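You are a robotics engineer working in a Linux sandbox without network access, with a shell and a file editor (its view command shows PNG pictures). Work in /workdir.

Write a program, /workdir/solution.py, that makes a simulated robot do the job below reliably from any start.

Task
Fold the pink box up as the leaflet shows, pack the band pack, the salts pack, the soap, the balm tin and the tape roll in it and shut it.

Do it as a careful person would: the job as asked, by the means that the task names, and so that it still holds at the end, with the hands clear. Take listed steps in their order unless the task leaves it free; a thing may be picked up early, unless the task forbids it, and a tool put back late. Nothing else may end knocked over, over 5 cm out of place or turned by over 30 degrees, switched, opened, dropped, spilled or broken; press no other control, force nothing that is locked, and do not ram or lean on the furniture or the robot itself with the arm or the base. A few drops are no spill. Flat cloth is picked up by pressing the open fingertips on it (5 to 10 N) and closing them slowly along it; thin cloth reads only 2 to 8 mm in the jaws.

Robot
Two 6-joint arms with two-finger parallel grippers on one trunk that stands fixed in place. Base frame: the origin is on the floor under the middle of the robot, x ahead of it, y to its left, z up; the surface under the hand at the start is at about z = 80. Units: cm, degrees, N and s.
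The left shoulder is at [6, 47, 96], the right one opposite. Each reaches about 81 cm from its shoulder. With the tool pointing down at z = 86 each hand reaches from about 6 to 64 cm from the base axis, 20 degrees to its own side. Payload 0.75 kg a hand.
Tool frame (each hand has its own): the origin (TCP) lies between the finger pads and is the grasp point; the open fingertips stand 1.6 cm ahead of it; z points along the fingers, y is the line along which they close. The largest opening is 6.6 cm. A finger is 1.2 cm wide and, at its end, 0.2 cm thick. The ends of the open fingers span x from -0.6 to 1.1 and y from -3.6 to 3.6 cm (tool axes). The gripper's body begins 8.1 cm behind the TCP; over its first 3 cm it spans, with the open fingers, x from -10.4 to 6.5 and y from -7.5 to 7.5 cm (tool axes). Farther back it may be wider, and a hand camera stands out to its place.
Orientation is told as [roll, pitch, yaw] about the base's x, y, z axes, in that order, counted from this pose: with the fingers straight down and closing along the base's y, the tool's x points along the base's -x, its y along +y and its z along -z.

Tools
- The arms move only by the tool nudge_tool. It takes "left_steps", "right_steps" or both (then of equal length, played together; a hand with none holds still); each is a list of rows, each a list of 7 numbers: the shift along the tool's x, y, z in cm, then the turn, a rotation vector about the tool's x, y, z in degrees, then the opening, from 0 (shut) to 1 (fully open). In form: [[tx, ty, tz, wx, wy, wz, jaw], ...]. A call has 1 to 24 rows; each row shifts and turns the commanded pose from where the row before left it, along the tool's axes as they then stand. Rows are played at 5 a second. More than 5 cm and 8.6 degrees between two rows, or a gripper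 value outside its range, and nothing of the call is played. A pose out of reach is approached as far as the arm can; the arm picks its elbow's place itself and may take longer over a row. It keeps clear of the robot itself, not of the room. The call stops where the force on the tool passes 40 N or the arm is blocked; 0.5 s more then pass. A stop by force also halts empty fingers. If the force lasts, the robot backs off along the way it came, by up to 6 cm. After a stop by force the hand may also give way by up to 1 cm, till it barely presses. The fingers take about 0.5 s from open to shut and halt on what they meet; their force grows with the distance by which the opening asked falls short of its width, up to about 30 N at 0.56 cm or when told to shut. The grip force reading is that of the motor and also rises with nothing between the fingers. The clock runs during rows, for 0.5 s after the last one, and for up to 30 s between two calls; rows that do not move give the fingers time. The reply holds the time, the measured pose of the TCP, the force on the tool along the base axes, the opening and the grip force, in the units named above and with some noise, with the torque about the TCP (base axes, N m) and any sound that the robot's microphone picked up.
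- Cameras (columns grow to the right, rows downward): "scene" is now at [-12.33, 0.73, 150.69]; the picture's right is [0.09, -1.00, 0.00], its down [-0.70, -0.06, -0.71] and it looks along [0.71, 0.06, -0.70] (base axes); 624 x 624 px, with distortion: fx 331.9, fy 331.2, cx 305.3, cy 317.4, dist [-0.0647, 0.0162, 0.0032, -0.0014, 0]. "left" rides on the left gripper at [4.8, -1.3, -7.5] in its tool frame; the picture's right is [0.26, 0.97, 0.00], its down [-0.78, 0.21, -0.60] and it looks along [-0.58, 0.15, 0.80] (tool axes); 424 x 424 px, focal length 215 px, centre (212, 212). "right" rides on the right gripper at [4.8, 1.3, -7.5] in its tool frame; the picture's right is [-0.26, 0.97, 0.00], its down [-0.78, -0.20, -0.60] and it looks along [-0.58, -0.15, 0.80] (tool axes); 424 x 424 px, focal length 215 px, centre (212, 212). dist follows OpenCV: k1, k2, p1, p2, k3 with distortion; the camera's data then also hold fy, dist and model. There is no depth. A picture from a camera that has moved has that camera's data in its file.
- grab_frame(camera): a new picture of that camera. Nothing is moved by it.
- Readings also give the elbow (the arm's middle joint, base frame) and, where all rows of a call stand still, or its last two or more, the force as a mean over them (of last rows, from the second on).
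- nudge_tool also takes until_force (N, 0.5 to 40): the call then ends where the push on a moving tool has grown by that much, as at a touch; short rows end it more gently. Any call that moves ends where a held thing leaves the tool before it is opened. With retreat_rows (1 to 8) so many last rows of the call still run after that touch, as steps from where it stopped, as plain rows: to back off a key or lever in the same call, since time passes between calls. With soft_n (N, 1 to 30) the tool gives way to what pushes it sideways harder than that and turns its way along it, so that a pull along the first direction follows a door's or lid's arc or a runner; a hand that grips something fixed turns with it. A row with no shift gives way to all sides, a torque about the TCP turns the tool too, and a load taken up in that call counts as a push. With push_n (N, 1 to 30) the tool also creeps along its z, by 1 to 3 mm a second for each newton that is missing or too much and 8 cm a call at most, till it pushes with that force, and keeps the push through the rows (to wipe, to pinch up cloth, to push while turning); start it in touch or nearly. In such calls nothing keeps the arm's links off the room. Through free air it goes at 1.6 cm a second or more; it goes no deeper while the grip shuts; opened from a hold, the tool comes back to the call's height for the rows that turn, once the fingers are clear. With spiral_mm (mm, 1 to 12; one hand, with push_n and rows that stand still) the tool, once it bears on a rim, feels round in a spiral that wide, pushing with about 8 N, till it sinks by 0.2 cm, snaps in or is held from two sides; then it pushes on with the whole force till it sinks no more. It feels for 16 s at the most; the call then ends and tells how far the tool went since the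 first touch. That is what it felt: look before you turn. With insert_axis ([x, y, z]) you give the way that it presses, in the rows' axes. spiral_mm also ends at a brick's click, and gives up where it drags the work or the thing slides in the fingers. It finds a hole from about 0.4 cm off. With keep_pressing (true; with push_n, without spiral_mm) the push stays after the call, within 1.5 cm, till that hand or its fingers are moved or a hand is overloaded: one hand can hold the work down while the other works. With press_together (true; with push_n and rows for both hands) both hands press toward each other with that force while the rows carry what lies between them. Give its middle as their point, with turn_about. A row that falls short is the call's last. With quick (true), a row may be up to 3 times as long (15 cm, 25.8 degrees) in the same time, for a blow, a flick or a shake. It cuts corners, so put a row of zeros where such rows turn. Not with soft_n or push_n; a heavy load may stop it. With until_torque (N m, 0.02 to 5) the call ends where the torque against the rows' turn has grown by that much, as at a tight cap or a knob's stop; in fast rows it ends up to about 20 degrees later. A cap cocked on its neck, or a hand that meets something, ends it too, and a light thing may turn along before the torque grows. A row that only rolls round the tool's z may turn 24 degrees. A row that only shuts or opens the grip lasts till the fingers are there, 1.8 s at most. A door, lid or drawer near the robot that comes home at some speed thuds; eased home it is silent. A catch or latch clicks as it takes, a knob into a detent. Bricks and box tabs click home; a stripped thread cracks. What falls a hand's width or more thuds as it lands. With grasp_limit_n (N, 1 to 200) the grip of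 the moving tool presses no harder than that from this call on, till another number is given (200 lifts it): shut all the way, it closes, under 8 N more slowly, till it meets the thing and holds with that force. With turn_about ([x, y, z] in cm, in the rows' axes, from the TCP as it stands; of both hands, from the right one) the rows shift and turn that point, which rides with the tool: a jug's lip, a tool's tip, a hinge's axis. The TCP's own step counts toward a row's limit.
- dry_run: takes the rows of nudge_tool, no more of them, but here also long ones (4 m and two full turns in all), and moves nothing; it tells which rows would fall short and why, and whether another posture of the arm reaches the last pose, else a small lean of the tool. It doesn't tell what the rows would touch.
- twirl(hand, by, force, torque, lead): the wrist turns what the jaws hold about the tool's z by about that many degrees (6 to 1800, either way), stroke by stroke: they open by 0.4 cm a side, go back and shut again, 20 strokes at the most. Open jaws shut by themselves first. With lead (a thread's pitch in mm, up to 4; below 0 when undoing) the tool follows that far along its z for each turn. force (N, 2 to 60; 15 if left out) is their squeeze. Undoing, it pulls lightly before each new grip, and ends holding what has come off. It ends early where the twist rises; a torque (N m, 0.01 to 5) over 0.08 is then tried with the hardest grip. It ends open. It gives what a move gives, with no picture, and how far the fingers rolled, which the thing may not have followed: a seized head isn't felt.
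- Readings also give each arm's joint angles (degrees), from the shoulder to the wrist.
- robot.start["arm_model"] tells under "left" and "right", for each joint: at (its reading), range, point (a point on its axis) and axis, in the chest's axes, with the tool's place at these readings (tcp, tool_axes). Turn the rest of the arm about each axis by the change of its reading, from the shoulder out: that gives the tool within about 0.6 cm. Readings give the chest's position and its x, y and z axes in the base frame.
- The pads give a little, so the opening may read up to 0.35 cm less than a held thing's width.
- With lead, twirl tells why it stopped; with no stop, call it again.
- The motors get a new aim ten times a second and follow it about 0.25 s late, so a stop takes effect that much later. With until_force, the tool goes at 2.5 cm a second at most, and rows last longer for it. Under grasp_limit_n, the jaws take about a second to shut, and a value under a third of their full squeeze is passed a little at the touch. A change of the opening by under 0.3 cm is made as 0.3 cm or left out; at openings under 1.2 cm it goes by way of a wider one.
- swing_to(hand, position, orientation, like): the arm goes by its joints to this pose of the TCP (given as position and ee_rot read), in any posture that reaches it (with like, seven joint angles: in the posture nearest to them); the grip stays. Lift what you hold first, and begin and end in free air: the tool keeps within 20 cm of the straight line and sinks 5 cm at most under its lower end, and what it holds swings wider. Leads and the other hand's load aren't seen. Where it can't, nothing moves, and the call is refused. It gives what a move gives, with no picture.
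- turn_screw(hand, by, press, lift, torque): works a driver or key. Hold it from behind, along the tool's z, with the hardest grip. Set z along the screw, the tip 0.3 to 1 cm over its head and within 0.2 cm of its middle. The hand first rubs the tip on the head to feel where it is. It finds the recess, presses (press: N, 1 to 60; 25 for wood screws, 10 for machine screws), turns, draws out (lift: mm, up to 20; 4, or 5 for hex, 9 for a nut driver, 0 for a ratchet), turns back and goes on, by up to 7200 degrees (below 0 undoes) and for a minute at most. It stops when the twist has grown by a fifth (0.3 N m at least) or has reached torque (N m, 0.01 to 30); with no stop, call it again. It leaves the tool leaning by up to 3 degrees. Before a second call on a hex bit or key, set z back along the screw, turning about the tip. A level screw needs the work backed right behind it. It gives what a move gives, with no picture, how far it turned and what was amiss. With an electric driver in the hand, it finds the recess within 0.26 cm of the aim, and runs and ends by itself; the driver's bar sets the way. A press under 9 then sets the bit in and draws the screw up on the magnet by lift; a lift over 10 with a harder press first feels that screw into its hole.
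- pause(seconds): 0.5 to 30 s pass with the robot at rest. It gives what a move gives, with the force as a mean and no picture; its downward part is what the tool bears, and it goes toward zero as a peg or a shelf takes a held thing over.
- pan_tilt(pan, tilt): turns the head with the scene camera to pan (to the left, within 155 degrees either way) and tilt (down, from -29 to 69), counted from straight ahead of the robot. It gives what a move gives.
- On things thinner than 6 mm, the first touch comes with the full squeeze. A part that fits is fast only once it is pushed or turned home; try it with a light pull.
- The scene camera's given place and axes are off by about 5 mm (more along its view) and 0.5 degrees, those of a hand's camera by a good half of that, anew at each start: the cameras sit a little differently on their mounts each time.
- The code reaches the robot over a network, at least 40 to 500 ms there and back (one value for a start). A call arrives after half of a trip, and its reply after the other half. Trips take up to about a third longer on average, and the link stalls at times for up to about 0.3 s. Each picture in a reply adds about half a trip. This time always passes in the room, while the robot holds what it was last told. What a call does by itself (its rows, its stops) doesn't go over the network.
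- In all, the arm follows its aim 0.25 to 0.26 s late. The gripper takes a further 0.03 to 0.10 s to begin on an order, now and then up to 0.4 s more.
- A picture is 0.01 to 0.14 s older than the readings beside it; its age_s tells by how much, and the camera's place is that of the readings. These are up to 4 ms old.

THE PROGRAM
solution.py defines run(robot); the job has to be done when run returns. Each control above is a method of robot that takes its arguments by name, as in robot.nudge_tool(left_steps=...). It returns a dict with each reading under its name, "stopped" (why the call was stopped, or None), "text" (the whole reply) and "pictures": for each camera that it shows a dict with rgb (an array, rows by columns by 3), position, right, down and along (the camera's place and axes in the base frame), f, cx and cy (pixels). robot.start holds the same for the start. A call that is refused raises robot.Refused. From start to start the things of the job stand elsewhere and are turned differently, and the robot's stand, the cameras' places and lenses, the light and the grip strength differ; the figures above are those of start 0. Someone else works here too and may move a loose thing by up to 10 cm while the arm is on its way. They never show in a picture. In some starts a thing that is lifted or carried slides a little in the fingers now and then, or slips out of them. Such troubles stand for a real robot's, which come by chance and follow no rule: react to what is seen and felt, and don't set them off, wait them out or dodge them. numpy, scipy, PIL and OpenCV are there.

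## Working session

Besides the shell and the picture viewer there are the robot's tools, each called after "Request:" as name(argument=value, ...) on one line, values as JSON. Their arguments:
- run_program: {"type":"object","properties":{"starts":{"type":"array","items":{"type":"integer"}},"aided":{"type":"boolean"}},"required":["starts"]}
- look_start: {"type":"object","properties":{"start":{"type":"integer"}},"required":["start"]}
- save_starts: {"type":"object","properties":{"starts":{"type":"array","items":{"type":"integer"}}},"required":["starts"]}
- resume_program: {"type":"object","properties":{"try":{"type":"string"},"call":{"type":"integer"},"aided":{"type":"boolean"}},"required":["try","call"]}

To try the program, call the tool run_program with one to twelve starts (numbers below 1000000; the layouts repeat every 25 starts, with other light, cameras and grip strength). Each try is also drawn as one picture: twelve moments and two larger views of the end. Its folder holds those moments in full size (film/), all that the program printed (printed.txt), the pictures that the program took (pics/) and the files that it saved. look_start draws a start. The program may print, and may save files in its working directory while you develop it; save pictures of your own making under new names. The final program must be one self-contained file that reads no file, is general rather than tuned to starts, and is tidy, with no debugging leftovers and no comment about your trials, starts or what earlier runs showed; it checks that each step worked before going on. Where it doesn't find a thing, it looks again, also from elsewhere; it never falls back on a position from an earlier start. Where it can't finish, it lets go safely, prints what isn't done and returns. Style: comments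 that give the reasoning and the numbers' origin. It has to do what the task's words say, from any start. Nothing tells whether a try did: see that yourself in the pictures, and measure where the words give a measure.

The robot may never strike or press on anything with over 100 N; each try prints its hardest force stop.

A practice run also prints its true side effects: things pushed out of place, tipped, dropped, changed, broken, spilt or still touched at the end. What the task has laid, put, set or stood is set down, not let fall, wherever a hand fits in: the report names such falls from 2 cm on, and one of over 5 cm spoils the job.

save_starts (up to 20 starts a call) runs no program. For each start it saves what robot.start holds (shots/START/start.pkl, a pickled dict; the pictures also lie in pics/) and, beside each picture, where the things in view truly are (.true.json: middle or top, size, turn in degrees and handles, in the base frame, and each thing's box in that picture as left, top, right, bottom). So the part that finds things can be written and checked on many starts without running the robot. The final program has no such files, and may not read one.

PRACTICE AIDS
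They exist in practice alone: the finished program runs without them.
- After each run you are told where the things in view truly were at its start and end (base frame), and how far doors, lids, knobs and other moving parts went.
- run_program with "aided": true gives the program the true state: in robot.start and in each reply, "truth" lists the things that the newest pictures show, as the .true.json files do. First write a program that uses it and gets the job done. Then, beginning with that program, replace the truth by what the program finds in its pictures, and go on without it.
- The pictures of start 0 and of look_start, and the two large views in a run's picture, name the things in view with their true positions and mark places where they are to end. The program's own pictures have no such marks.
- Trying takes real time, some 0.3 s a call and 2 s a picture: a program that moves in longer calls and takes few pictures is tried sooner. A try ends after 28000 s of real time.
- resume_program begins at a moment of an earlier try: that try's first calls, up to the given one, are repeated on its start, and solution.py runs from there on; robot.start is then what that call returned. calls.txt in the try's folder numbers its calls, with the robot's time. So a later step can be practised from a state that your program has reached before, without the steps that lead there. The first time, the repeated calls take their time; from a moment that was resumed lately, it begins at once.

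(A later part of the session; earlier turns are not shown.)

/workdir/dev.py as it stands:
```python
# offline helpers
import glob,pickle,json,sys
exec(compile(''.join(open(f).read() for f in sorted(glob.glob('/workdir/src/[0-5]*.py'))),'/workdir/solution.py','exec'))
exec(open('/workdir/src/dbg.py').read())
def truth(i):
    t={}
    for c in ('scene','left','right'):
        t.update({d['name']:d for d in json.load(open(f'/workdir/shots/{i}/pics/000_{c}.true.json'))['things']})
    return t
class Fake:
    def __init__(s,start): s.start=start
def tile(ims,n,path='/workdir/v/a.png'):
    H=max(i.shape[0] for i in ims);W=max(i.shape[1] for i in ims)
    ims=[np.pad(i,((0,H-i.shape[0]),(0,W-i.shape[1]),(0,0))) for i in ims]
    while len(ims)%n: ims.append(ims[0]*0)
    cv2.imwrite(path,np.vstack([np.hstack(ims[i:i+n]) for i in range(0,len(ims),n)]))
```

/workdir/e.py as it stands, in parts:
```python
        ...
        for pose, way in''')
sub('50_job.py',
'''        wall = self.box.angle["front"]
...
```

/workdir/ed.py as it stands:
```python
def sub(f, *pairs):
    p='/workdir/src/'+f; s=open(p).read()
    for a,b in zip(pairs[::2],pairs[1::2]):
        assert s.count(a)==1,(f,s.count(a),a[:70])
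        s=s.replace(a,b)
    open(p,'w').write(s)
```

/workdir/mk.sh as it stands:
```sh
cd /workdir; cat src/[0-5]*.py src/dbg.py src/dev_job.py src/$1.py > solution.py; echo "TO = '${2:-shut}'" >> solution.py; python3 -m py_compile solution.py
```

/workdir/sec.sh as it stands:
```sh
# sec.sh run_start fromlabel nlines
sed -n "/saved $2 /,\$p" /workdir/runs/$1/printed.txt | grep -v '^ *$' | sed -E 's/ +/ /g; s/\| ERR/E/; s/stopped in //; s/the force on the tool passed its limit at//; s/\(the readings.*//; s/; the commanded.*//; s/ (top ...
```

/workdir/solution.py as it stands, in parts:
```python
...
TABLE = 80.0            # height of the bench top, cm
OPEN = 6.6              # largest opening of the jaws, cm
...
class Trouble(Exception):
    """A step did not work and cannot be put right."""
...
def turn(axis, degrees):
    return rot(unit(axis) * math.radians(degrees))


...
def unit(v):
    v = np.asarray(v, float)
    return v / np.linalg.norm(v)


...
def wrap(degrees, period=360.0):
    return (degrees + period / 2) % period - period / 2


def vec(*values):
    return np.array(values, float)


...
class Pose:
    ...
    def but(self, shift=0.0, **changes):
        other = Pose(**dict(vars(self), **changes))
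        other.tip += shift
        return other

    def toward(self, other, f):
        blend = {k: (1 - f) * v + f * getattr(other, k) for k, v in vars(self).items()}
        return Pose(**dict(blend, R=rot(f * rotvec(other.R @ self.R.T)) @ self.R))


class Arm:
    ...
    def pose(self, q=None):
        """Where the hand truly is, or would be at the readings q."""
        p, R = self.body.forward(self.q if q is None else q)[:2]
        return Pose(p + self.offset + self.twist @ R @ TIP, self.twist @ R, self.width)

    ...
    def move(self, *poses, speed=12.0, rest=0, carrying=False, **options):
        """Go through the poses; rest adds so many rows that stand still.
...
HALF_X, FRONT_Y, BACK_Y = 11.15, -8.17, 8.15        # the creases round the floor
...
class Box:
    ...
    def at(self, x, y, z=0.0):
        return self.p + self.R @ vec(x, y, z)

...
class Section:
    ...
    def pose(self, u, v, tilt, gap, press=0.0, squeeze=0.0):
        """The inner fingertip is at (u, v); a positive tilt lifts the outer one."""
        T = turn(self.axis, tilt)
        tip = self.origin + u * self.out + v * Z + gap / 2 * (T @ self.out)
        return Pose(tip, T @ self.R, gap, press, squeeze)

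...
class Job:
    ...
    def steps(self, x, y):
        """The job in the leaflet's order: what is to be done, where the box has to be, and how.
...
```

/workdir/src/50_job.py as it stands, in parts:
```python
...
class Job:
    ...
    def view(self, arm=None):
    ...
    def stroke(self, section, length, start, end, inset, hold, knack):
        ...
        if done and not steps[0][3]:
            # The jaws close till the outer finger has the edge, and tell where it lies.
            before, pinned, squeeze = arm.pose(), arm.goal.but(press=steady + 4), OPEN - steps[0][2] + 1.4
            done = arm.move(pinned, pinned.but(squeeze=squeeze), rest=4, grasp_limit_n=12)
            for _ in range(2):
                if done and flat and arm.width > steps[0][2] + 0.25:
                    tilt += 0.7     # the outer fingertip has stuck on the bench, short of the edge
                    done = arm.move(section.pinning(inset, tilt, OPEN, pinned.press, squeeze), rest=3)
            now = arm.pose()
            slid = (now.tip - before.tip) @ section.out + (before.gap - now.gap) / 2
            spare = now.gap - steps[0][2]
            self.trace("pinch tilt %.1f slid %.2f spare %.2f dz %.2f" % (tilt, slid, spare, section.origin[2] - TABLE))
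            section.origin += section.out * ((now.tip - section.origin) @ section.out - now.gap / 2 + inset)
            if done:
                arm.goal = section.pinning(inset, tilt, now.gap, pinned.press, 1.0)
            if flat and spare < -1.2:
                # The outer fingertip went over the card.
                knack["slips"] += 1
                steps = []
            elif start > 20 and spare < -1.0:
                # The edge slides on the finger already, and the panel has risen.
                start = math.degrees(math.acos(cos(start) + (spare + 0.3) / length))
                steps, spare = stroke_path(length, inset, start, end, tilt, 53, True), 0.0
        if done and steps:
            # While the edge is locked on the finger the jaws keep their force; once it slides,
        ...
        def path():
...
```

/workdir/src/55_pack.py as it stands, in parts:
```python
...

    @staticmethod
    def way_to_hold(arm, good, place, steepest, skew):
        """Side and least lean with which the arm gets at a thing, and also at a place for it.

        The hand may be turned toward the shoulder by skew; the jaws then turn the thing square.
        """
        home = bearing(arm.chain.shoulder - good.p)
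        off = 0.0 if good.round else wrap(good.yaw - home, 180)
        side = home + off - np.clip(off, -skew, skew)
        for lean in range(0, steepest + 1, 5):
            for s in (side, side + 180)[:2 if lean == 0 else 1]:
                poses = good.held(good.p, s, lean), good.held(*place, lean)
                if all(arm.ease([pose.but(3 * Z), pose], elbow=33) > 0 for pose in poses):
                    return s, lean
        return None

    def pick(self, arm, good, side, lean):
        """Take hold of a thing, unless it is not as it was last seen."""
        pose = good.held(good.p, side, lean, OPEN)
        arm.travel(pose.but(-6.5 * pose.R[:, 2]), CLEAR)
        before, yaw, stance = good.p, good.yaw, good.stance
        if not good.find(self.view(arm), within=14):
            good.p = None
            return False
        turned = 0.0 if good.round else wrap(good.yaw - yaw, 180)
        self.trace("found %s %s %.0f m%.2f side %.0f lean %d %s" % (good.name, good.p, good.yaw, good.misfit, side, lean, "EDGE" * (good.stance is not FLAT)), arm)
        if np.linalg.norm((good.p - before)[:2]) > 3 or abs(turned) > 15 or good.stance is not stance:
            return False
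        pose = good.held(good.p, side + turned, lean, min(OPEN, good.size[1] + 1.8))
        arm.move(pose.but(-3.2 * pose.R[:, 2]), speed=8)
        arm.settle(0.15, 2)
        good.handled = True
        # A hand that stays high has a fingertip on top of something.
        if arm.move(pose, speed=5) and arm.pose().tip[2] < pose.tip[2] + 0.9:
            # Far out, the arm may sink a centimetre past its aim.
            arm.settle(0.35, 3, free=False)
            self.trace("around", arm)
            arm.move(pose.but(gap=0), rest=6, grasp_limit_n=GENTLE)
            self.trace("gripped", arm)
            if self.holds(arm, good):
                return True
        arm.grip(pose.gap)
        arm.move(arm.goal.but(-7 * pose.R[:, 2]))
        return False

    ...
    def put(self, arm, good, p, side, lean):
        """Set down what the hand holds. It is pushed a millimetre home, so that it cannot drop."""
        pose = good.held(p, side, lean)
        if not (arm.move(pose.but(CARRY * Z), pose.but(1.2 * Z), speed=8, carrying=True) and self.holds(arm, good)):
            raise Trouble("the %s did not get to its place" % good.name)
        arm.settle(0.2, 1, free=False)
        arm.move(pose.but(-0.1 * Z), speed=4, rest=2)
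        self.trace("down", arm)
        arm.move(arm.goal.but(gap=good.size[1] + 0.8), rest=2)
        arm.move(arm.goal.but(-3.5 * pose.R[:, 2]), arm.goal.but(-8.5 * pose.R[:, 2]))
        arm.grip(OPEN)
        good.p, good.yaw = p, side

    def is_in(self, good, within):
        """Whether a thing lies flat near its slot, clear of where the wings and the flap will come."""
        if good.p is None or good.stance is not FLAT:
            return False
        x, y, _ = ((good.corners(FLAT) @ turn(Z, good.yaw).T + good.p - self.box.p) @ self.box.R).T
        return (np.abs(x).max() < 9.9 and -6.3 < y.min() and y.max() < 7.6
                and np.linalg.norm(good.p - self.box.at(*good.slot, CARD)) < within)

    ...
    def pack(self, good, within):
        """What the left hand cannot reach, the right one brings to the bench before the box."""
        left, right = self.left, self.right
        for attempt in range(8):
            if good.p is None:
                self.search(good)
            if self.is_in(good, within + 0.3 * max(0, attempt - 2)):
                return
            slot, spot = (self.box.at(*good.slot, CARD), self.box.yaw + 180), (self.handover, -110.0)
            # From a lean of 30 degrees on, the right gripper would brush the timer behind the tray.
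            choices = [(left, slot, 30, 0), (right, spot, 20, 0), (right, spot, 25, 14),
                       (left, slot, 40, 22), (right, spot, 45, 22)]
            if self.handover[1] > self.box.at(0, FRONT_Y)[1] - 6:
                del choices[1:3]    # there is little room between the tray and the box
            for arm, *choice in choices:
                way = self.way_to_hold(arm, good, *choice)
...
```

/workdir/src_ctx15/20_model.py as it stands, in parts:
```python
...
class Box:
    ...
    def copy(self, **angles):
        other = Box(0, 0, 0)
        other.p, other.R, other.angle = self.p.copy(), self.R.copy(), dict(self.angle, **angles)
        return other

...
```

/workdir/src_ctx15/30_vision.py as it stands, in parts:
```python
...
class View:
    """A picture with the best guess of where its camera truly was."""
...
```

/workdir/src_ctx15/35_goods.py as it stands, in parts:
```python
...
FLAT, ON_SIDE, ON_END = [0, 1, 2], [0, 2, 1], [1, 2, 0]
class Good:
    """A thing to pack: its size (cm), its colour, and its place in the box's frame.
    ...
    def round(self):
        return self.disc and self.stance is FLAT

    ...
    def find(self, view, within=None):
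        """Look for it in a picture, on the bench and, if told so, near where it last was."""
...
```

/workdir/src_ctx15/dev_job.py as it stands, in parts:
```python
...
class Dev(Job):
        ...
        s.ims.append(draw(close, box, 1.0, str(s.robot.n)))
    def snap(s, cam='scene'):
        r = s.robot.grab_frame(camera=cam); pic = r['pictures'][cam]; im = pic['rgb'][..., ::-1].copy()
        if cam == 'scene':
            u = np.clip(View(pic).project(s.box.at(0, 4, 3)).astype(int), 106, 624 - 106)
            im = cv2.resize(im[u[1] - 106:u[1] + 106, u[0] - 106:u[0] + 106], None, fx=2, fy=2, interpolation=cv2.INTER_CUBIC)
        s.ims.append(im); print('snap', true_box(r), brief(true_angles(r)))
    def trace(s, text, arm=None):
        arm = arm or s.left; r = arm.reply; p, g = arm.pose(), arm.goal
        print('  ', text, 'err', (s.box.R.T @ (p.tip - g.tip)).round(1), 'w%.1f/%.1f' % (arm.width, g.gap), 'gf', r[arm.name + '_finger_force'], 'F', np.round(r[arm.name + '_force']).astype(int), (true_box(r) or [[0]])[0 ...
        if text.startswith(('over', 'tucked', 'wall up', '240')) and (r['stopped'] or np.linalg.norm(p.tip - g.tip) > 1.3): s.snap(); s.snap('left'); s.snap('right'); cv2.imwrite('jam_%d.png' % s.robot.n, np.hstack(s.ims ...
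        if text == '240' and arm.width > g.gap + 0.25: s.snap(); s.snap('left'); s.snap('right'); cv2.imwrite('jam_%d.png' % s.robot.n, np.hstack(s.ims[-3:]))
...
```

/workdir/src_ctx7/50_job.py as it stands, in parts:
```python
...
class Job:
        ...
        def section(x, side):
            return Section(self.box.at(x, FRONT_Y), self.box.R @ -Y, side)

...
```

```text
truly, at the end (base frame, cm): pink box inside top [40.6, 21.6, 80.3], turned -1.0 degrees; pink box back wall middle [40.8, 29.7, 82.6], turned to 87.7 degrees (shut 90.0, open 0.0); pink box lid middle [40.7, 22.1, 84.7], turned to 94.8 degrees (shut 90.0, open 0.0); pink box left side middle [29.5, 21.6, 82.6], turned to 90.5 degrees (shut 90.0, open 0.0); pink box wall top middle [40.5, 13.6, 85.0], turned to 93.1 degrees (shut 90.0, open 0.0); pink box right side middle [51.8, 21.2, 82.6], turned to 89.7 degrees (shut 90.0, open 0.0); pink box lid flap middle [40.5, 14.4, 82.4], turned to 84.9 degrees (shut 90.0, open 0.0); pink box inner wall middle [40.5, 13.9, 82.6], turned to 86.1 degrees (shut 90.0, open 0.0); pink box front wall middle [40.5, 13.2, 82.6], turned to 89.4 degrees (shut 90.0, open 0.0); middle bench drawer middle [45.0, 35.0, 66.8], slid to 0.0 (shut 0.0, open 36.0); add key middle [53.1, -0.5, 85.9], slid to -0.0 (shut 0.0, open 0.2); strap ring middle [49.7, -14.5, 80.2], turned 0.0 degrees; dark goods tray middle [34.6, -6.0, 80.5], turned -1.0 degrees; card box leaflet middle [78.4, 34.0, 93.3], turned -79.0 degrees; clear key middle [53.1, -8.5, 85.9], slid to -0.0 (shut 0.0, open 0.2); start key middle [53.1, -4.5, 85.9], slid to -0.0 (shut 0.0, open 0.2)
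truly, parts that move: pink box left front ear turns from 90 (shut) to 0 (open) degrees: -0 at the start, -42.6 to 147.1 on the way, 89.6 at the end; pink box left side turns from 90 (shut) to 0 (open) degrees: 0 at the start, 0 to 150.2 on the way, 90.5 at the end; pink box front wall turns from 90 (shut) to 0 (open) degrees: -0 at the start, -0.1 to 91.1 on the way, 89.4 at the end; pink box wall top turns from 90 (shut) to 0 (open) degrees: -0 at the start, -0 to 153.9 on the way, 93.1 at the end; start key slides from 0 (shut) to 2 (open) mm: -0 at the start, -0 to -0 on the way, -0 at the end; clear key slides from 0 (shut) to 2 (open) mm: -0 at the start, -0 to -0 on the way, -0 at the end; add key slides from 0 (shut) to 2 (open) mm: -0 at the start, -0 to -0 on the way, -0 at the end; pink box inner wall turns from 90 (shut) to 0 (open) degrees: -0 at the start, -3.4 to 99.7 on the way, 86.1 at the end

start 213: the program ran to its end; ended at 1271 s after 709 calls; force stops 0; side effects: none; picture: runs/092_start213/film.png
truly, at the start (base frame, cm): pink box middle [41.4, 32.0, 80.1], turned 8.0 degrees; band pack middle [48.5, 0.6, 81.5], turned -87.0 degrees; pink box inside top [41.3, 32.2, 80.3], turned 8.0 degrees; salts pack middle [41.1, 0.8, 81.6], turned -94.0 degrees; soap middle [33.8, 0.7, 81.3], turned -88.0 degrees; balm tin middle [45.0, -9.2, 81.3], turned -90.0 degrees; tape roll middle [36.5, -9.2, 81.6], turned -90.0 degrees; dark goods tray middle [41.0, -4.0, 80.5], turned -90.0 degrees; pink box left side middle [27.9, 30.2, 80.1], turned to 0.0 degrees (shut 90.0, open 0.0); pink box left front ear middle [29.3, 19.5, 80.1], turned to -0.0 degrees (shut 90.0, open 0.0); pink box front wall middle [42.8, 21.5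, 80.1], turned to -0.0 degrees (shut 90.0, open 0.0); pink box wall top middle [43.2, 18.7, 80.1], turned to -0.0 degrees (shut 90.0, open 0.0); pink box left back ear middle [26.5, 40.7, 80.1], turned to 0.0 degrees (shut 90.0, open 0.0); pink box inner wall middle [43.5, 16.0, 80.1], turned to -0.0 degrees (shut 90.0, open 0.0); pink box back wall middle [39.9, 42.5, 80.1], turned to -0.0 degrees (shut 90.0, open 0.0); add key middle [58.1, -5.5, 85.9], slid to -0.0 (shut 0.0, open 0.2)
truly, at the end (base frame, cm): pink box inside top [40.9, 21.9, 80.3], turned 1.0 degrees; pink box back wall middle [40.7, 29.9, 82.6], turned to 87.6 degrees (shut 90.0, open 0.0); pink box lid middle [40.8, 22.4, 84.7], turned to 94.8 degrees (shut 90.0, open 0.0); pink box left lid wing middle [30.4, 21.9, 82.8], turned to 97.3 degrees (shut 90.0, open 0.0); pink box left side middle [29.7, 21.4, 82.6], turned to 89.9 degrees (shut 90.0, open 0.0); pink box wall top middle [41.0, 13.8, 85.0], turned to 92.5 degrees (shut 90.0, open 0.0); pink box right side middle [52.0, 21.9, 82.6], turned to 89.7 degrees (shut 90.0, open 0.0); pink box lid flap middle [41.0, 14.7, 82.4], turned to 84.9 degrees (shut 90.0, open 0.0); pink box inner wall middle [41.0, 14.2, 82.6], turned to 86.6 degrees (shut 90.0, open 0.0); pink box front wall middle [41.0, 13.5, 82.6], turned to 89.4 degrees (shut 90.0, open 0.0); middle bench drawer middle [50.0, 30.0, 66.8], slid to 0.0 (shut 0.0, open 36.0); strap ring middle [54.7, -19.5, 80.2], turned 0.0 degrees; clear key middle [58.1, -13.5, 85.9], slid to -0.0 (shut 0.0, open 0.2); dark goods tray middle [41.3, -4.3, 80.5], turned -90.0 degrees; start key middle [58.1, -9.5, 85.9], slid to -0.0 (shut 0.0, open 0.2); hold timer middle [57.5, -9.5, 82.9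], turned -90.0 degrees
truly, parts that move: pink box left side turns from 90 (shut) to 0 (open) degrees: 0 at the start, 0 to 149.4 on the way, 89.9 at the end; pink box left front ear turns from 90 (shut) to 0 (open) degrees: -0 at the start, -39.7 to 138.1 on the way, 89.6 at the end; pink box front wall turns from 90 (shut) to 0 (open) degrees: -0 at the start, -0.2 to 90.6 on the way, 89.4 at the end; pink box wall top turns from 90 (shut) to 0 (open) degrees: -0 at the start, -0.1 to 138.2 on the way, 92.5 at the end; pink box left back ear turns from 90 (shut) to 0 (open) degrees: 0 at the start, -39.6 to 160.9 on the way, 89.4 at the end; pink box inner wall turns from 90 (shut) to 0 (open) degrees: -0 at the start, -1.7 to 100.6 on the way, 86.6 at the end; pink box back wall turns from 90 (shut) to 0 (open) degrees: -0 at the start, -1 to 90.6 on the way, 87.6 at the end; add key slides from 0 (shut) to 2 (open) mm: -0 at the start, -0 to -0 on the way, -0 at the end

start 218: the program ran to its end; ended at 1757 s after 843 calls; force stops 0; side effects: none; picture: runs/092_start218/film.png
truly, at the start (base frame, cm): pink box middle [45.0, 18.4, 80.1], turned 6.0 degrees; band pack middle [34.2, -12.8, 81.5], turned 10.0 degrees; pink box inside top [45.0, 18.5, 80.3], turned 6.0 degrees; salts pack middle [34.9, -20.2, 81.6], turned 3.0 degrees; soap middle [35.9, -27.4, 81.3], turned 9.0 degrees; balm tin middle [44.4, -15.1, 81.3], turned 7.0 degrees; tape roll middle [45.4, -23.5, 81.6], turned 7.0 degrees; pink box left side middle [31.5, 17.0, 80.1], turned to 0.0 degrees (shut 90.0, open 0.0); pink box left front ear middle [32.6, 6.3, 80.1], turned to -0.0 degrees (shut 90.0, open 0.0); pink box front wall middle [46.1, 7.8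, 80.1], turned to -0.0 degrees (shut 90.0, open 0.0); pink box wall top middle [46.3, 5.0, 80.1], turned to -0.0 degrees (shut 90.0, open 0.0); pink box left back ear middle [30.5, 27.6, 80.1], turned to 0.0 degrees (shut 90.0, open 0.0); pink box inner wall middle [46.6, 2.3, 80.1], turned to -0.0 degrees (shut 90.0, open 0.0); pink box back wall middle [44.0, 28.9, 80.1], turned to -0.0 degrees (shut 90.0, open 0.0); dark goods tray middle [39.7, -19.7, 80.5], turned 7.0 degrees; pink box left lid wing middle [30.5, 38.1, 80.1], turned to 0.0 degrees (shut 90.0, open 0.0)
truly, at the end (base frame, cm): pink box inside top [40.4, 22.8, 80.3], turned 1.0 degrees; pink box back wall middle [40.2, 30.9, 82.6], turned to 87.6 degrees (shut 90.0, open 0.0); pink box lid middle [40.4, 23.4, 84.7], turned to 94.8 degrees (shut 90.0, open 0.0); pink box left side middle [29.2, 22.5, 82.6], turned to 90.5 degrees (shut 90.0, open 0.0); pink box wall top middle [40.5, 14.8, 85.0], turned to 91.5 degrees (shut 90.0, open 0.0); pink box right side middle [51.5, 22.8, 82.6], turned to 89.7 degrees (shut 90.0, open 0.0); pink box lid flap middle [40.5, 15.6, 82.4], turned to 84.8 degrees (shut 90.0, open 0.0); pink box inner wall middle [40.5, 15.2, 82.6], turned to 87.6 degrees (shut 90.0, open 0.0); pink box front wall middle [40.5, 14.5, 82.6], turned to 89.4 degrees (shut 90.0, open 0.0); dark goods tray middle [39.7, -19.7, 80.5], turned 7.0 degrees; strap ring middle [54.7, -29.5, 80.2], turned 0.0 degrees; clear key middle [58.1, -23.5, 85.9], slid to -0.0 (shut 0.0, open 0.2); start key middle [58.1, -19.5, 85.9], slid to -0.0 (shut 0.0, open 0.2); middle bench drawer middle [50.0, 20.0, 66.8], slid to 0.0 (shut 0.0, open 36.0); hold timer middle [57.5, -19.5, 82.9], turned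 -90.0 degrees; add key middle [58.1, -15.5, 85.9], slid to -0.0 (shut 0.0, open 0.2)
truly, parts that move: pink box left side turns from 90 (shut) to 0 (open) degrees: 0 at the start, 0 to 150.7 on the way, 90.5 at the end; pink box left front ear turns from 90 (shut) to 0 (open) degrees: -0 at the start, -44.7 to 151.9 on the way, 89.6 at the end; pink box front wall turns from 90 (shut) to 0 (open) degrees: -0 at the start, -0.1 to 90.6 on the way, 89.4 at the end; pink box wall top turns from 90 (shut) to 0 (open) degrees: -0 at the start, -0.1 to 150.6 on the way, 91.5 at the end; pink box left back ear turns from 90 (shut) to 0 (open) degrees: 0 at the start, -44.6 to 167.3 on the way, 89.5 at the end; pink box inner wall turns from 90 (shut) to 0 (open) degrees: -0 at the start, -1.3 to 106.8 on the way, 87.6 at the end; pink box back wall turns from 90 (shut) to 0 (open) degrees: -0 at the start, -1.1 to 90.7 on the way, 87.6 at the end; pink box left lid wing turns from 90 (shut) to 0 (open) degrees: 0 at the start, 0 to 165.9 on the way, 98.8 at the end
```

```bash
cd /workdir && sh sec.sh 092_start207 ears- 40 | grep -v '^look' | head -20;  for r in runs/092_start*; do echo -n "${r#runs/092_start}: "; sed -n '/saved ears- /,/saved inner /p' $r/printed.txt | grep -E 'stroke' | python3 -c "
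import sys,re
o=[]
for l in sys.stdin:
    g=lambda k:(re.findall(' '+k+r'=(-?\d+)',l) or ['.'])[0]
    o.append('%s/%s'%(g('top'),g('inner')))
print(' '.join(o))"; done; sed -n '/found balm/,$p' runs/092_start208/printed.txt | grep -v '^ *$' | sed -E 's/ +/ /g; s/err \[[^]]*\] //' | cut -c1-130 | head -44
```

```text
 pinch tilt -1.3 slid 0.05 spare 0.28 dz -0.10 err [-0.3 0.3 -0. ] w6.3/6.6 gf 9.4 F [ 5 -6 18] [39.3, 34.5] backE-=75
 stroke 0>49 press 23/14 err [-0.4 0.6 -0.4] w4.7/5.8 gf 0.0 F [ 3 -2 13] [39.4, 34.6] backE-=75
 pinch tilt -1.9 slid 0.14 spare 0.31 dz -0.10 err [-0.1 0.1 -0. ] w6.4/6.6 gf 9.6 F [ 9 -11 13] [39.3, 34.5] 
 stroke 0>49 press 24/14 err [-0.2 0.8 -0.5] w4.5/5.9 gf 0.0 F [ 0 -1 15] [39.3, 34.7] 
 pinch tilt -2.9 slid 0.78 spare -0.36 dz -0.04 err [-0. -0.1 -0. ] w5.7/6.6 gf 10.0 F [ 3 -4 23] [39.3, 34.6] 
 stroke 0>49 press 25/14 err [-0.2 0.6 -0.5] w4.1/5.2 gf 0.1 F [ 1 -2 14] [39.3, 34.8]
 pinch tilt -3.6 slid 1.25 spare -1.07 dz 0.01 err [-0.1 -0.4 -0.1] w5.0/6.6 gf 9.6 F [ 3 -6 16] [39.2, 34.7] 
 stroke 0>49 press 25/14 err [-0.2 0. -0. ] w4.9/4.5 gf 4.8 F [-4 -2 21] [39.3, 34.9] inner=24 top=20
 pinch tilt -3.6 slid 1.01 spare -0.72 dz 0.02 err [-0.2 -0.3 -0.1] w5.3/6.6 gf 9.9 F [ 0 -4 21] [39.3, 34.8]
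 stroke 0>49 press 25/14 err [-0.3 0. -0.1] w5.0/4.8 gf 4.7 F [-1 -5 18] [39.5, 35.1] inner=26 top=26
 pinch tilt -3.6 slid 1.34 spare -1.16 dz 0.05 err [-0.3 -0.5 -0.1] w4.9/6.6 gf 9.6 F [ 0 -2 18] [39.5, 35.1]
 stroke 0>49 press 25/14 err [-0.3 0.1 -0.1] w4.6/4.4 gf 4.8 F [-4 -4 18] [39.8, 35.4] inner=30 top=26
 pinch tilt 1.0 slid -0.00 spare -0.02 dz -0.12 err [-0.1 0.5 -0. ] w6.0/6.6 gf 9.4 F [ 6 -5 28] [39.8, 35.5] inner=10
 stroke 16>72 press 16/14 err [-0.2 -0. -0. ] w5.0/5.1 gf 4.5 F [ 0 -6 21] [39.9, 35.9] inner=42 top=32
 pinch tilt 1.0 slid 0.01 spare -0.13 dz -0.09 err [-0.3 0.5 -0. ] w6.0/6.6 gf 10.2 F [-3 4 28] [40.0, 36.2] inner=17 top=11
 stroke 25>88 press 16/14 err [-0.2 0.3 -0.3] w3.8/4.6 gf 0.1 F [ 1 -3 17] [40.0, 36.3] inner=75 top=30
 stroke 48>146 press 16/14 err [-0.1 -0. 0. ] w1.0/1.3 gf 26.9 F [ 1 -7 18] [40.2, 36.6] inner=143 top=17 frontE-=80 frontE+=80
== saved inner call 376 t 747.2
BADLOOK 379 l s217/249 h37/80 box [40.7 36.8] -4.3 ([0.2 0.1]) side-=89 E inner=-81 top=70
BADLOOK 382 l s230/263 h38/93 box [40.8 36.8] -4.2 ([0.3 0.1]) side-=86 E inner=-81 top=70
111: ./. 4/. 36/14 46/13 60/12 91/11 149/5
203: ./. 7/. 38/14 50/12 63/11 93/11 138/6
204: 32/14 46/14 62/12 92/10 146/4
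205: ./. 4/. 37/14 50/13 70/12 145/2
206: 5/. 34/14 42/13 59/12 93/11 151/6
207: ./. ./. 4/. 20/24 26/26 26/30 32/42 30/75 17/143
208: ./. ./. 2/. 6/. 32/12 44/13 58/13 75/11 145/5
209: ./. 6/. 36/14 45/13 59/11 92/11 154/-3
213: ./. 34/14 42/13 60/13 88/11 138/6
214: ./. ./. 10/. 39/14 52/12 74/12 144/5
218: ./. 4/. 34/14 44/13 59/12 92/11 151/.
221: 3/. 30/14 40/14 58/13 79/12 146/5
 found balm tin [ 29.92 -14.92 80.32] 3 m0.02 side 111 lean 25 w6.6/6.6 gf 0.0 F [ 2 -4 4] [40.4, 21.5] top=95 inner=84
 around w6.3/6.2 gf 0.0 F [ 9 -21 -3] [40.4, 21.5] top=95
 gripped w4.2/0.0 gf 6.6 F [-2 -1 0] [40.4, 21.5] top=95
 STOP 666 stopped in row 15 (left hand): the held thing left the tool; the commanded pose is now the measured one
Trying to pack the goods: the balm tin slipped out.
 sync r
 sync l
Trying to pack the goods: the balm tin is nowhere to be seen.
Trying to pack the goods: the balm tin is nowhere to be seen.
 found balm tin [ 59.27 -10.5 79.96] -92 m0.34 side -146 lean 25 EDGE w6.6/6.6 gf 0.1 F [2 1 4] [40.4, 21.5] 
Trying to pack the goods: the balm tin is nowhere to be seen.
Trying to pack the goods: the balm tin is nowhere to be seen.
Trying to pack the goods: the balm tin is nowhere to be seen.
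FAILED packed
snap ([40.4, 21.5, 80.1], -1.0, 0) backE-=94 backE+=96 side-=91 top=95 wing-=99 side+=90 wing+=95
```

```bash
cd /workdir && cat src/35_goods.py; ls runs/092_start208/pics | grep png | tail -62 | head -14 | tr '\n' ' '
```

```text
# ---------------------------------------------------------------- the goods

COMPASS = np.array([(math.cos(a), math.sin(a)) for a in np.arange(24) * math.pi / 12])
FLAT, ON_SIDE, ON_END = [0, 1, 2], [0, 2, 1], [1, 2, 0]


class Good:
    """A thing to pack: its size (cm), its colour, and its place in the box's frame.

    p is the middle of its underside, and yaw the direction of its length. A thing that
    has fallen may stand on edge: stance tells which of its sizes is then its length, its
    width and its height.
    """

    def __init__(self, name, size, hues, slot, lid_only=False):
        self.name, self.flat_size, self.hues, self.slot = name, vec(*size), hues, slot
        self.disc, self.lid_only = size[0] == size[1], lid_only
        self.p, self.yaw, self.stance, self.handled = None, 0.0, FLAT, False

    @property
    def size(self):
        return self.flat_size[self.stance]

    @property
    def round(self):
        return self.disc and self.stance is FLAT

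    def held(self, p, side, lean, gap=0.0):
        """The hand on it as it lies at p. The hand leans toward side, where its camera is.

        The fingertips stay above the tray's rim, which stands 0.6 cm over its floor.
        """
        height = max(0.75, self.size[2] - 1.45) + 0.5 * sin(lean)
        return Pose(p + height * Z, turn(Z, side - 180) @ turn(Y, -lean) @ DOWN, gap)

    def corners(self, stance):
        """Points whose hull is the coloured part of the thing."""
        size = self.flat_size
        if self.disc:
            # The tin's colour is on a label, 0.2 cm inside its rim.
            outline = COMPASS * (size[0] / 2 - 0.2 * self.lid_only)
        else:
            outline = size[:2] / 2 * np.array([(1, 1), (1, -1), (-1, -1), (-1, 1)])
        points = np.array([(*xy, s * size[2] / 2) for xy in outline for s in (1, -1)[:2 - self.lid_only]])
        return points[:, stance] + size[stance[2]] / 2 * Z

    def patches(self, view):
        """Outlines of the patches of its hue, at several depths of colour, as the light varies."""
        hue, saturation, value = cv2.split(cv2.cvtColor(
            cv2.GaussianBlur(view.rgb.astype(np.float32), (0, 0), 0.7), cv2.COLOR_RGB2HSV))
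        depth = saturation * np.sqrt(value / np.percentile(value, 90))
        depth *= (hue > self.hues[0]) & (hue < self.hues[1])
        for level in (0.12, 0.18, 0.26, 0.35, 0.43, 0.5, 0.57):
            raw = (depth > level).astype(np.uint8)
            # The coloured fringes of edges are rubbed out, and the white print is closed over.
            mask = cv2.morphologyEx(raw, cv2.MORPH_CLOSE, disc(3 if view.arm else 1))
            mask = cv2.morphologyEx(mask, cv2.MORPH_OPEN, disc(2 if view.arm else 1))
            for outline in cv2.findContours(mask, cv2.RETR_EXTERNAL, cv2.CHAIN_APPROX_SIMPLE)[0]:
                hull = cv2.convexHull(outline)
                if cv2.contourArea(hull) > (200 if view.arm else 40):
                    inside = cv2.fillConvexPoly(np.zeros_like(raw), hull, 1) > 0
                    # A patch at a level far below its own colour has merged with something.
                    if raw[inside].mean() > 0.55 and np.percentile(depth[inside], 80) > max(0.22, 1.15 * level):
                        yield hull[:, 0].astype(float)

    def match(self, view, outline, stance, z):
        """Place and turn the thing so that it reaches as far as the patch in every direction.

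        Returns the misfit in cm, the place and the yaw. Its height is free by a few mm.
        """
        size, extent = self.flat_size[stance], (outline @ COMPASS.T).max(0) + 0.4
        ray = view.rays((outline.min(0) + outline.max(0)) / 2)[0]
        if ray[2] > -0.2:
            return math.inf, None, 0.0
        middle = view.p + ray * (z + size[2] / 2 - view.p[2]) / ray[2]
        scale, corners = view.depth(middle) / view.f[0], self.corners(stance)
        span = (extent[:12] + extent[12:]).max() * scale / np.linalg.norm(self.flat_size[:2])
        if not (0.4 < span < 1.8 and 15 < middle[0] < 68 and -45 < middle[1] < 60):
            return math.inf, None, 0.0

        def miss(s):
            points = corners @ turn(Z, s[3]).T + s[:3]
            return ((view.project(points) @ COMPASS.T).max(0) - extent) * scale

        def prior(s):
            return vec(0, 0, (s[2] - z) / 2, 0)

        best = (math.inf, None, 0.0)
        period = 360 if self.lid_only else 180
        for yaw in (0.0,) if self.disc and stance is FLAT else range(0, period, 45):
            s = vec(*middle[:2], z, yaw)
            for _ in range(7):
                r = miss(s)
                J = np.array([(miss(s + e) - r) / e.sum() for e in np.diag([0.02, 0.02, 0.02, 0.5])]).T
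                w = 1 / (1 + (r / 0.3) ** 2)        # a hidden corner must not pull
                s -= np.linalg.solve((J.T * w) @ J + np.diag([1e-3, 1e-3, 0.5, 1e-4]), (J.T * w) @ r + prior(s))
            misfit = np.abs(miss(s)).mean() + 0.1 * abs(s[2] - z)
            if misfit < best[0]:
                best = misfit, s[:3], wrap(s[3], period)
        return best

    def find(self, view, within=None):
        """Look for it in a picture, on the bench and, if told so, near where it last was."""
        found, outlines = [], list(self.patches(view))
        for stance in (FLAT, ON_SIDE, ON_END)[:3 - self.disc]:
            # Only a thing that has been handled can be on edge, and it has to look clearly so.
            doubt = 0.0 if stance is FLAT else 0.08
            if doubt and (not self.handled or any(f[0] < doubt + 0.03 for f in found)):
                break
            for outline in outlines:
                # Bench, box floor and tray lie within 0.4 cm of each other.
                misfit, p, yaw = self.match(view, outline, stance, TABLE + 0.3)
                if misfit + doubt < 0.4:
                    away = 0.0 if self.p is None else np.linalg.norm((p - self.p)[:2])
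                    if within is None or away < within:
                        found.append((misfit + doubt + 0.005 * away, p, yaw, stance))
        if found:
            self.misfit, self.p, self.yaw, self.stance = min(found, key=lambda f: f[0])
        return bool(found)


def make_goods():
    """Hues are in degrees. The slots leave room for the fingers on both sides of each thing."""
    return [Good("band pack", (7.0, 4.0, 2.2), (140, 205), (-4.2, 2.9)),
            Good("salts pack", (5.6, 4.0, 2.4), (248, 310), (-5.6, -2.7)),
            Good("soap", (6.2, 3.6, 1.9), (14, 44), (4.2, 2.9)),
            Good("balm tin", (4.4, 4.4, 1.9), (42, 70), (0.8, -2.7), lid_only=True),
            Good("tape roll", (4.6, 4.6, 2.5), (205, 247), (6.5, -2.7))]


649_left.png 668_scene.png 670_left.png 677_scene.png 678_left.png 685_left.png 687_left.png 707_scene.png 709_left.png 711_left.png 714_left.png 716_left.png 719_right.png 721_right.png 
```

```bash
cd /workdir && python3 -c "
import cv2,numpy as np
a=[cv2.imread('runs/092_start208/pics/%s.png'%n) for n in ('687_left','709_left','711_left')]
s=cv2.imread('runs/092_start208/pics/707_scene.png'); a.append(cv2.resize(s[270:482,130:342],(424,424),interpolation=cv2.INTER_CUBIC))
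cv2.imwrite('v/a.png',np.hstack(a))"; grep -c 'slipped out\|did not get to its' runs/0{81,82,88,92}_*/printed.txt | grep -v ':0' | tr '\n' ' '; grep -h 'slipped out\|did not get to its' runs/0{81,82,88,92}_*/printed.txt | sort | uniq -c; sed -n '690,697p' runs/092_start208/calls.txt | cut -c1-200
```

```text
runs/081_start109/printed.txt:1 runs/088_start111/printed.txt:1 runs/088_start222/printed.txt:1 runs/092_start208/printed.txt:2 runs/092_start218/printed.txt:1       1 Trying to pack the goods: the balm tin slipped out.
      1 Trying to pack the goods: the band pack slipped out.
      3 Trying to pack the goods: the soap slipped out.
      1 Trying to pack the goods: the tape roll slipped out.
690 1240.4 s nudge_tool
691 1240.5 s grab_frame
692 1242.0 s nudge_tool
693 1242.1 s grab_frame
694 1244.6 s nudge_tool
695 1245.4 s nudge_tool
696 1247.0 s nudge_tool
697 1247.1 s grab_frame
```

View /workdir/v/a.png

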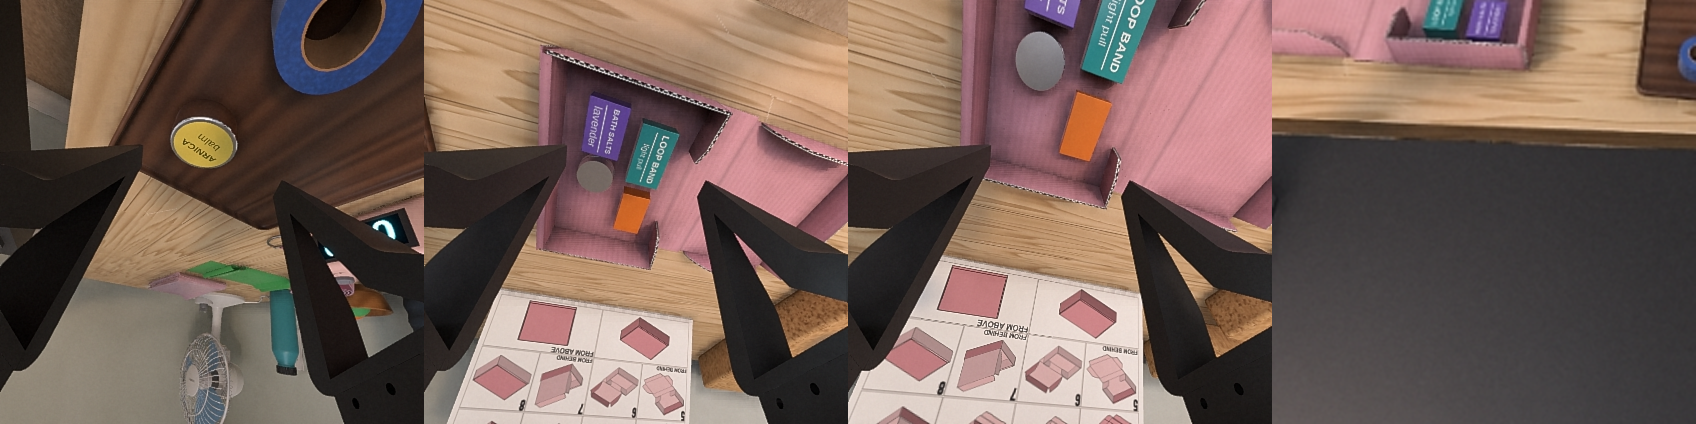

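```bash
cd /workdir && grep -h EDGE runs/0[89]*/printed.txt | cut -c1-80; python3 - <<'E'
from ed import sub
sub('35_goods.py',
'''        self.p, self.yaw, self.stance, self.handled = None, 0.0, FLAT, False
''','''        self.p, self.yaw, self.stance, self.misfit = None, 0.0, FLAT, 0.0
        self.handled = self.set_down = False
''',
'''        depth *= (hue > self.hues[0]) & (hue < self.hues[1])
''','''        if self.hues:
            depth *= (hue > self.hues[0]) & (hue < self.hues[1])
        else:       # bare metal is greyer than the card, the bench and the tray, and lighter than the fingers
            depth = (0.7 - 2 * saturation) * (value > 0.22 * np.percentile(value, 90))
''',
'''        if found:
            self.misfit''','''        if self.lid_only and self.handled and view.arm and not any(f[0] < 0.15 for f in found):
            upturned = Good(self.name, self.flat_size, None, self.slot)
            upturned.p = self.p
            if upturned.find(view, within) and upturned.misfit < 0.13:
                found = [(upturned.misfit, upturned.p, 0.0, FLAT)]
        if found:
            self.misfit''')
E
cat > t_bare.py <<'E'
exec(open('dev.py').read())
from multiprocessing import Pool
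import os
def load(f):
    j=json.load(open(f[:-4]+'.json')); j['rgb']=cv2.imread(f)[...,::-1].copy(); v=View(j); v.arm=True; return v
def g(f):
    v=load(f); b=Good('t',(4.4,4.4,1.9),None,(0,0))
    return (f[5:],b.p.round(1),round(b.misfit,2)) if b.find(v) and b.misfit<0.25 else None
F=[f for r in sys.argv[1:] for f in sorted(glob.glob('runs/%s/pics/*t.png'%r)) if int(os.path.basename(f).split('_')[0])>560]
print(len(F))
for r in Pool(8).map(g,F):
    if r: print(*r)
E
python3 t_bare.py 092_start208 092_start221 092_start218 092_start204 088_start222 088_start111 2>&1 | tail -50
```

```text
   found balm tin [ 59.27 -10.5   79.96] -92 m0.34 side -146 lean 25 EDGE err [-
259
092_start208/pics/709_left.png [40.7 19.3 80.4] 0.09
092_start208/pics/711_left.png [40.7 18.5 80.3] 0.04
092_start208/pics/716_left.png [39.6 18.5 80.2] 0.14
092_start208/pics/738_left.png [40.8 19.3 80.1] 0.09
092_start208/pics/740_left.png [40.7 18.5 80.3] 0.05
092_start208/pics/745_left.png [39.6 18.5 80.2] 0.15
092_start208/pics/767_left.png [40.9 19.2 80.1] 0.09
092_start208/pics/769_left.png [40.7 18.5 80.2] 0.05
092_start208/pics/774_left.png [39.6 18.6 80.1] 0.16
092_start208/pics/792_left.png [40.8 19.2 80.1] 0.09
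092_start208/pics/794_left.png [40.7 18.5 80.3] 0.05
092_start208/pics/799_left.png [39.6 18.6 80.2] 0.16
092_start208/pics/821_left.png [40.8 19.2 80.2] 0.07
092_start208/pics/823_left.png [40.7 18.5 80.3] 0.05
092_start208/pics/828_left.png [39.5 18.2 80.5] 0.13
092_start208/pics/850_left.png [40.7 19.2 80.3] 0.07
092_start208/pics/852_left.png [40.7 18.5 80.2] 0.04
092_start208/pics/857_left.png [39.5 18.5 80.3] 0.16
```

```bash
cd /workdir && python3 - <<'E'
from ed import sub
sub('35_goods.py','upturned.misfit < 0.13','upturned.misfit < 0.18','if misfit + doubt < 0.4:','if misfit + 2 * doubt < 0.4:')
sub('55_pack.py',
'''    @staticmethod
    def way_to_hold(arm, good, place, steepest, skew):''','''    def roomiest(self, good):
        """The side from which the fingers have most room round a thing that has fallen into the box."""
        def room(side):
            tips = good.p + np.outer((-OPEN / 2, OPEN / 2), turn(Z, side) @ Y)
            gaps = [(np.abs((tips - other.p) @ turn(Z, other.yaw)) - other.size / 2)[:, :2].max(1).min()
                    for other in self.goods if other is not good and other.p is not None]
            return min(gaps + [self.from_walls(tip) - 0.5 for tip in tips])
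        return max(range(90, 270, 15), key=room)

    def from_walls(self, p):
        return (vec(HALF_X, 7.3) - np.abs((p - self.box.p) @ self.box.R)[:2]).min()

    def way_to_hold(self, arm, good, place, steepest, skew):''',
'''        off = 0.0 if good.round else wrap(good.yaw - home, 180)
''','''        along = good.yaw if not good.round else self.roomiest(good) if self.from_walls(good.p) > 0 else home
        off = wrap(along - home, 180)
''',
'''        good.p = None
        for _ in range(3):''','''        good.p, good.set_down = None, False
        for _ in range(3):''',
'''        good.p, good.yaw = p, side
''','''        good.p, good.yaw, good.set_down = p, side, True
''',
'''            if self.is_in(good, within + 0.3 * max(0, attempt - 2)):
''','''            # What has slipped into its place is still taken up and set down, if the fingers get at it.
            if self.is_in(good, within + 0.3 * max(0, attempt - 2)) and (good.set_down or attempt > 5):
''')
sub('50_job.py',
'''            now = arm.pose()
            slid =''','''            now = arm.pose()
            if done and flat and now.gap < steps[0][2] - 0.6:
                # Dragging on the bench, the outer fingertip has drawn the inner one onto the crease. That goes back.
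                self.trace("reseat %.2f" % (now.gap - steps[0][2]))
                shift = (now.tip - arm.goal.tip) @ section.out - (steps[0][2] - now.gap) / 2 - 0.1
                pinned = arm.goal.but(shift * section.out, gap=steps[0][2], squeeze=0.0)
                done = arm.move(pinned, rest=2) and arm.move(pinned.but(squeeze=1.4), rest=4)
                now = arm.pose()
            slid =''',
'if flat and spare < -1.2:','if flat and spare < -0.8:')
sub('dev_job.py','''    def snap(s, cam='scene'):''','''    drops = None
    def carry(s, arm, good, pose):
        if s.drops is None:
            s.rng = np.random.default_rng(int(s.box.p[0] * 1e4)); s.drops = list(s.rng.choice([g.name for g in s.goods], globals().get('DROPS', 0), replace=False))
        if good.name in s.drops and (arm is s.left or s.rng.random() < .3):
            s.drops.remove(good.name); good.p, good.set_down = None, False
            up, to = (p.but(Z * (TABLE + 7.5 - p.tip[2])) for p in (arm.goal, pose))
            f = s.rng.uniform(0.1, 0.9)
            if arm is s.left and s.rng.random() < .55: f = np.clip((s.box.at(0, FRONT_Y)[1] - 2 + s.rng.uniform(-2.5, 2.5) - up.tip[1]) / (to.tip[1] - up.tip[1]), 0, .9)
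            mid = up.toward(to, f); step = unit(to.tip - up.tip) * 2.0
            arm.move(up, mid, mid.but(step, gap=OPEN), mid.but(2 * step, gap=OPEN), speed=18)
            raise Trouble('TEST DROP %s at %s' % (good.name, ((mid.tip - s.box.p) @ s.box.R).round(1)))
        return super().carry(arm, good, pose)
    def snap(s, cam='scene'):''')
E
sh mk.sh x20; echo "DROPS = 2" >> solution.py; python3 seq.py 092 2>/dev/null | wc -c;  grep -h 'Trying' runs/092_start{111,214,221,203,204,205,206,209,213,218}/printed.txt | sort | uniq -c; for r in runs/092_start{111,214,221,203,204,205,206,209,213,218}; do grep -E '^ +(back up|over 128|tucked|released)' $r/printed.txt | sed -E 's/ +/ /g; s/ err \[ ?[-0-9.]+ [-0-9.]+ ([-0-9.]+) ?\]/ z\1/; s/ w[0-9.\/]+//; s/ F \[[^]]*\] \[[^]]*\]//; s/ (top|inner|side.|backE.|wing.|frontE.)=[0-9]+//g' | tr -d '\n'; echo; done
```

```text
9132
      1 Trying to fold in the far ears: the box has crept away.
      4 Trying to fold in the near ears: the box has crept away.
      2 Trying to fold up the far side: the box has crept away.
      1 Trying to pack the goods: the soap slipped out.
 back up z-0.2 gf 13.6 lid=11 over 128 z-0.4 gf 0.1 flap=70 lid=36 back=91 tucked z-0. gf 1.9 flap=108 lid=82 back=88 released z0.1 gf 0.0 flap=91 lid=87 back=87
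 back up z-0.2 gf 14.6 lid=10 over 128 z-0.3 gf 0.1 flap=70 lid=34 back=91 tucked z-0.4 gf 3.5 flap=125 lid=84 back=89 released z-0.3 gf 0.1 flap=96 lid=89 back=87
 back up z-0.3 gf 13.1 lid=10 over 128 z-0.4 gf 0.0 lid=36 back=91 tucked z-0.5 gf 2.2 flap=114 lid=83 back=89 released z-0.4 gf 0.1 flap=92 lid=88 back=87
 back up z0.2 gf 10.1 flap=77 lid=11 over 128 z-0.1 gf 0.0 lid=36 tucked z-0.1 gf 3.3 flap=113 lid=85 back=87 released z-0.1 gf 0.0 flap=90 lid=88 back=87
 back up z-0.1 gf 13.9 lid=10 over 128 z0.1 gf 0.0 lid=35 tucked z-0.1 gf 3.5 flap=113 lid=84 back=87 released z-0.1 gf 0.1 flap=90 lid=88 back=87
 back up z-0.2 gf 14.0 flap=74 lid=10 over 128 z-0.1 gf 0.2 lid=36 back=91 tucked z0.4 gf 2.5 flap=106 lid=79 back=90 released z0.2 gf 0.2 flap=91 lid=87 back=87
 back up z0.2 gf 15.8 lid=10 over 128 z0. gf 0.0 flap=68 lid=34 back=91 tucked z0. gf 3.6 flap=118 lid=84 back=87 released z-0.1 gf 0.1 flap=91 lid=88 back=87
 back up z-0. gf 13.5 lid=11 over 128 z-0.2 gf 0.0 lid=36 back=91 tucked z-0.1 gf 2.8 flap=114 lid=81 back=90 released z0.4 gf 0.4 flap=94 lid=85 back=89
 back up z-0.1 gf 13.1 lid=10 over 128 z-0.3 gf 0.1 lid=34 back=91 tucked z-0.4 gf 3.2 flap=116 lid=83 back=89 released z-0.1 gf 0.1 flap=93 lid=85 back=89
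 back up z-0.1 gf 14.6 lid=11 over 128 z-0.4 gf 0.1 flap=74 lid=38 back=91 tucked z0.1 gf 2.0 flap=114 lid=81 back=91 released z0.5 gf 0.0 flap=92 lid=87 back=88
```

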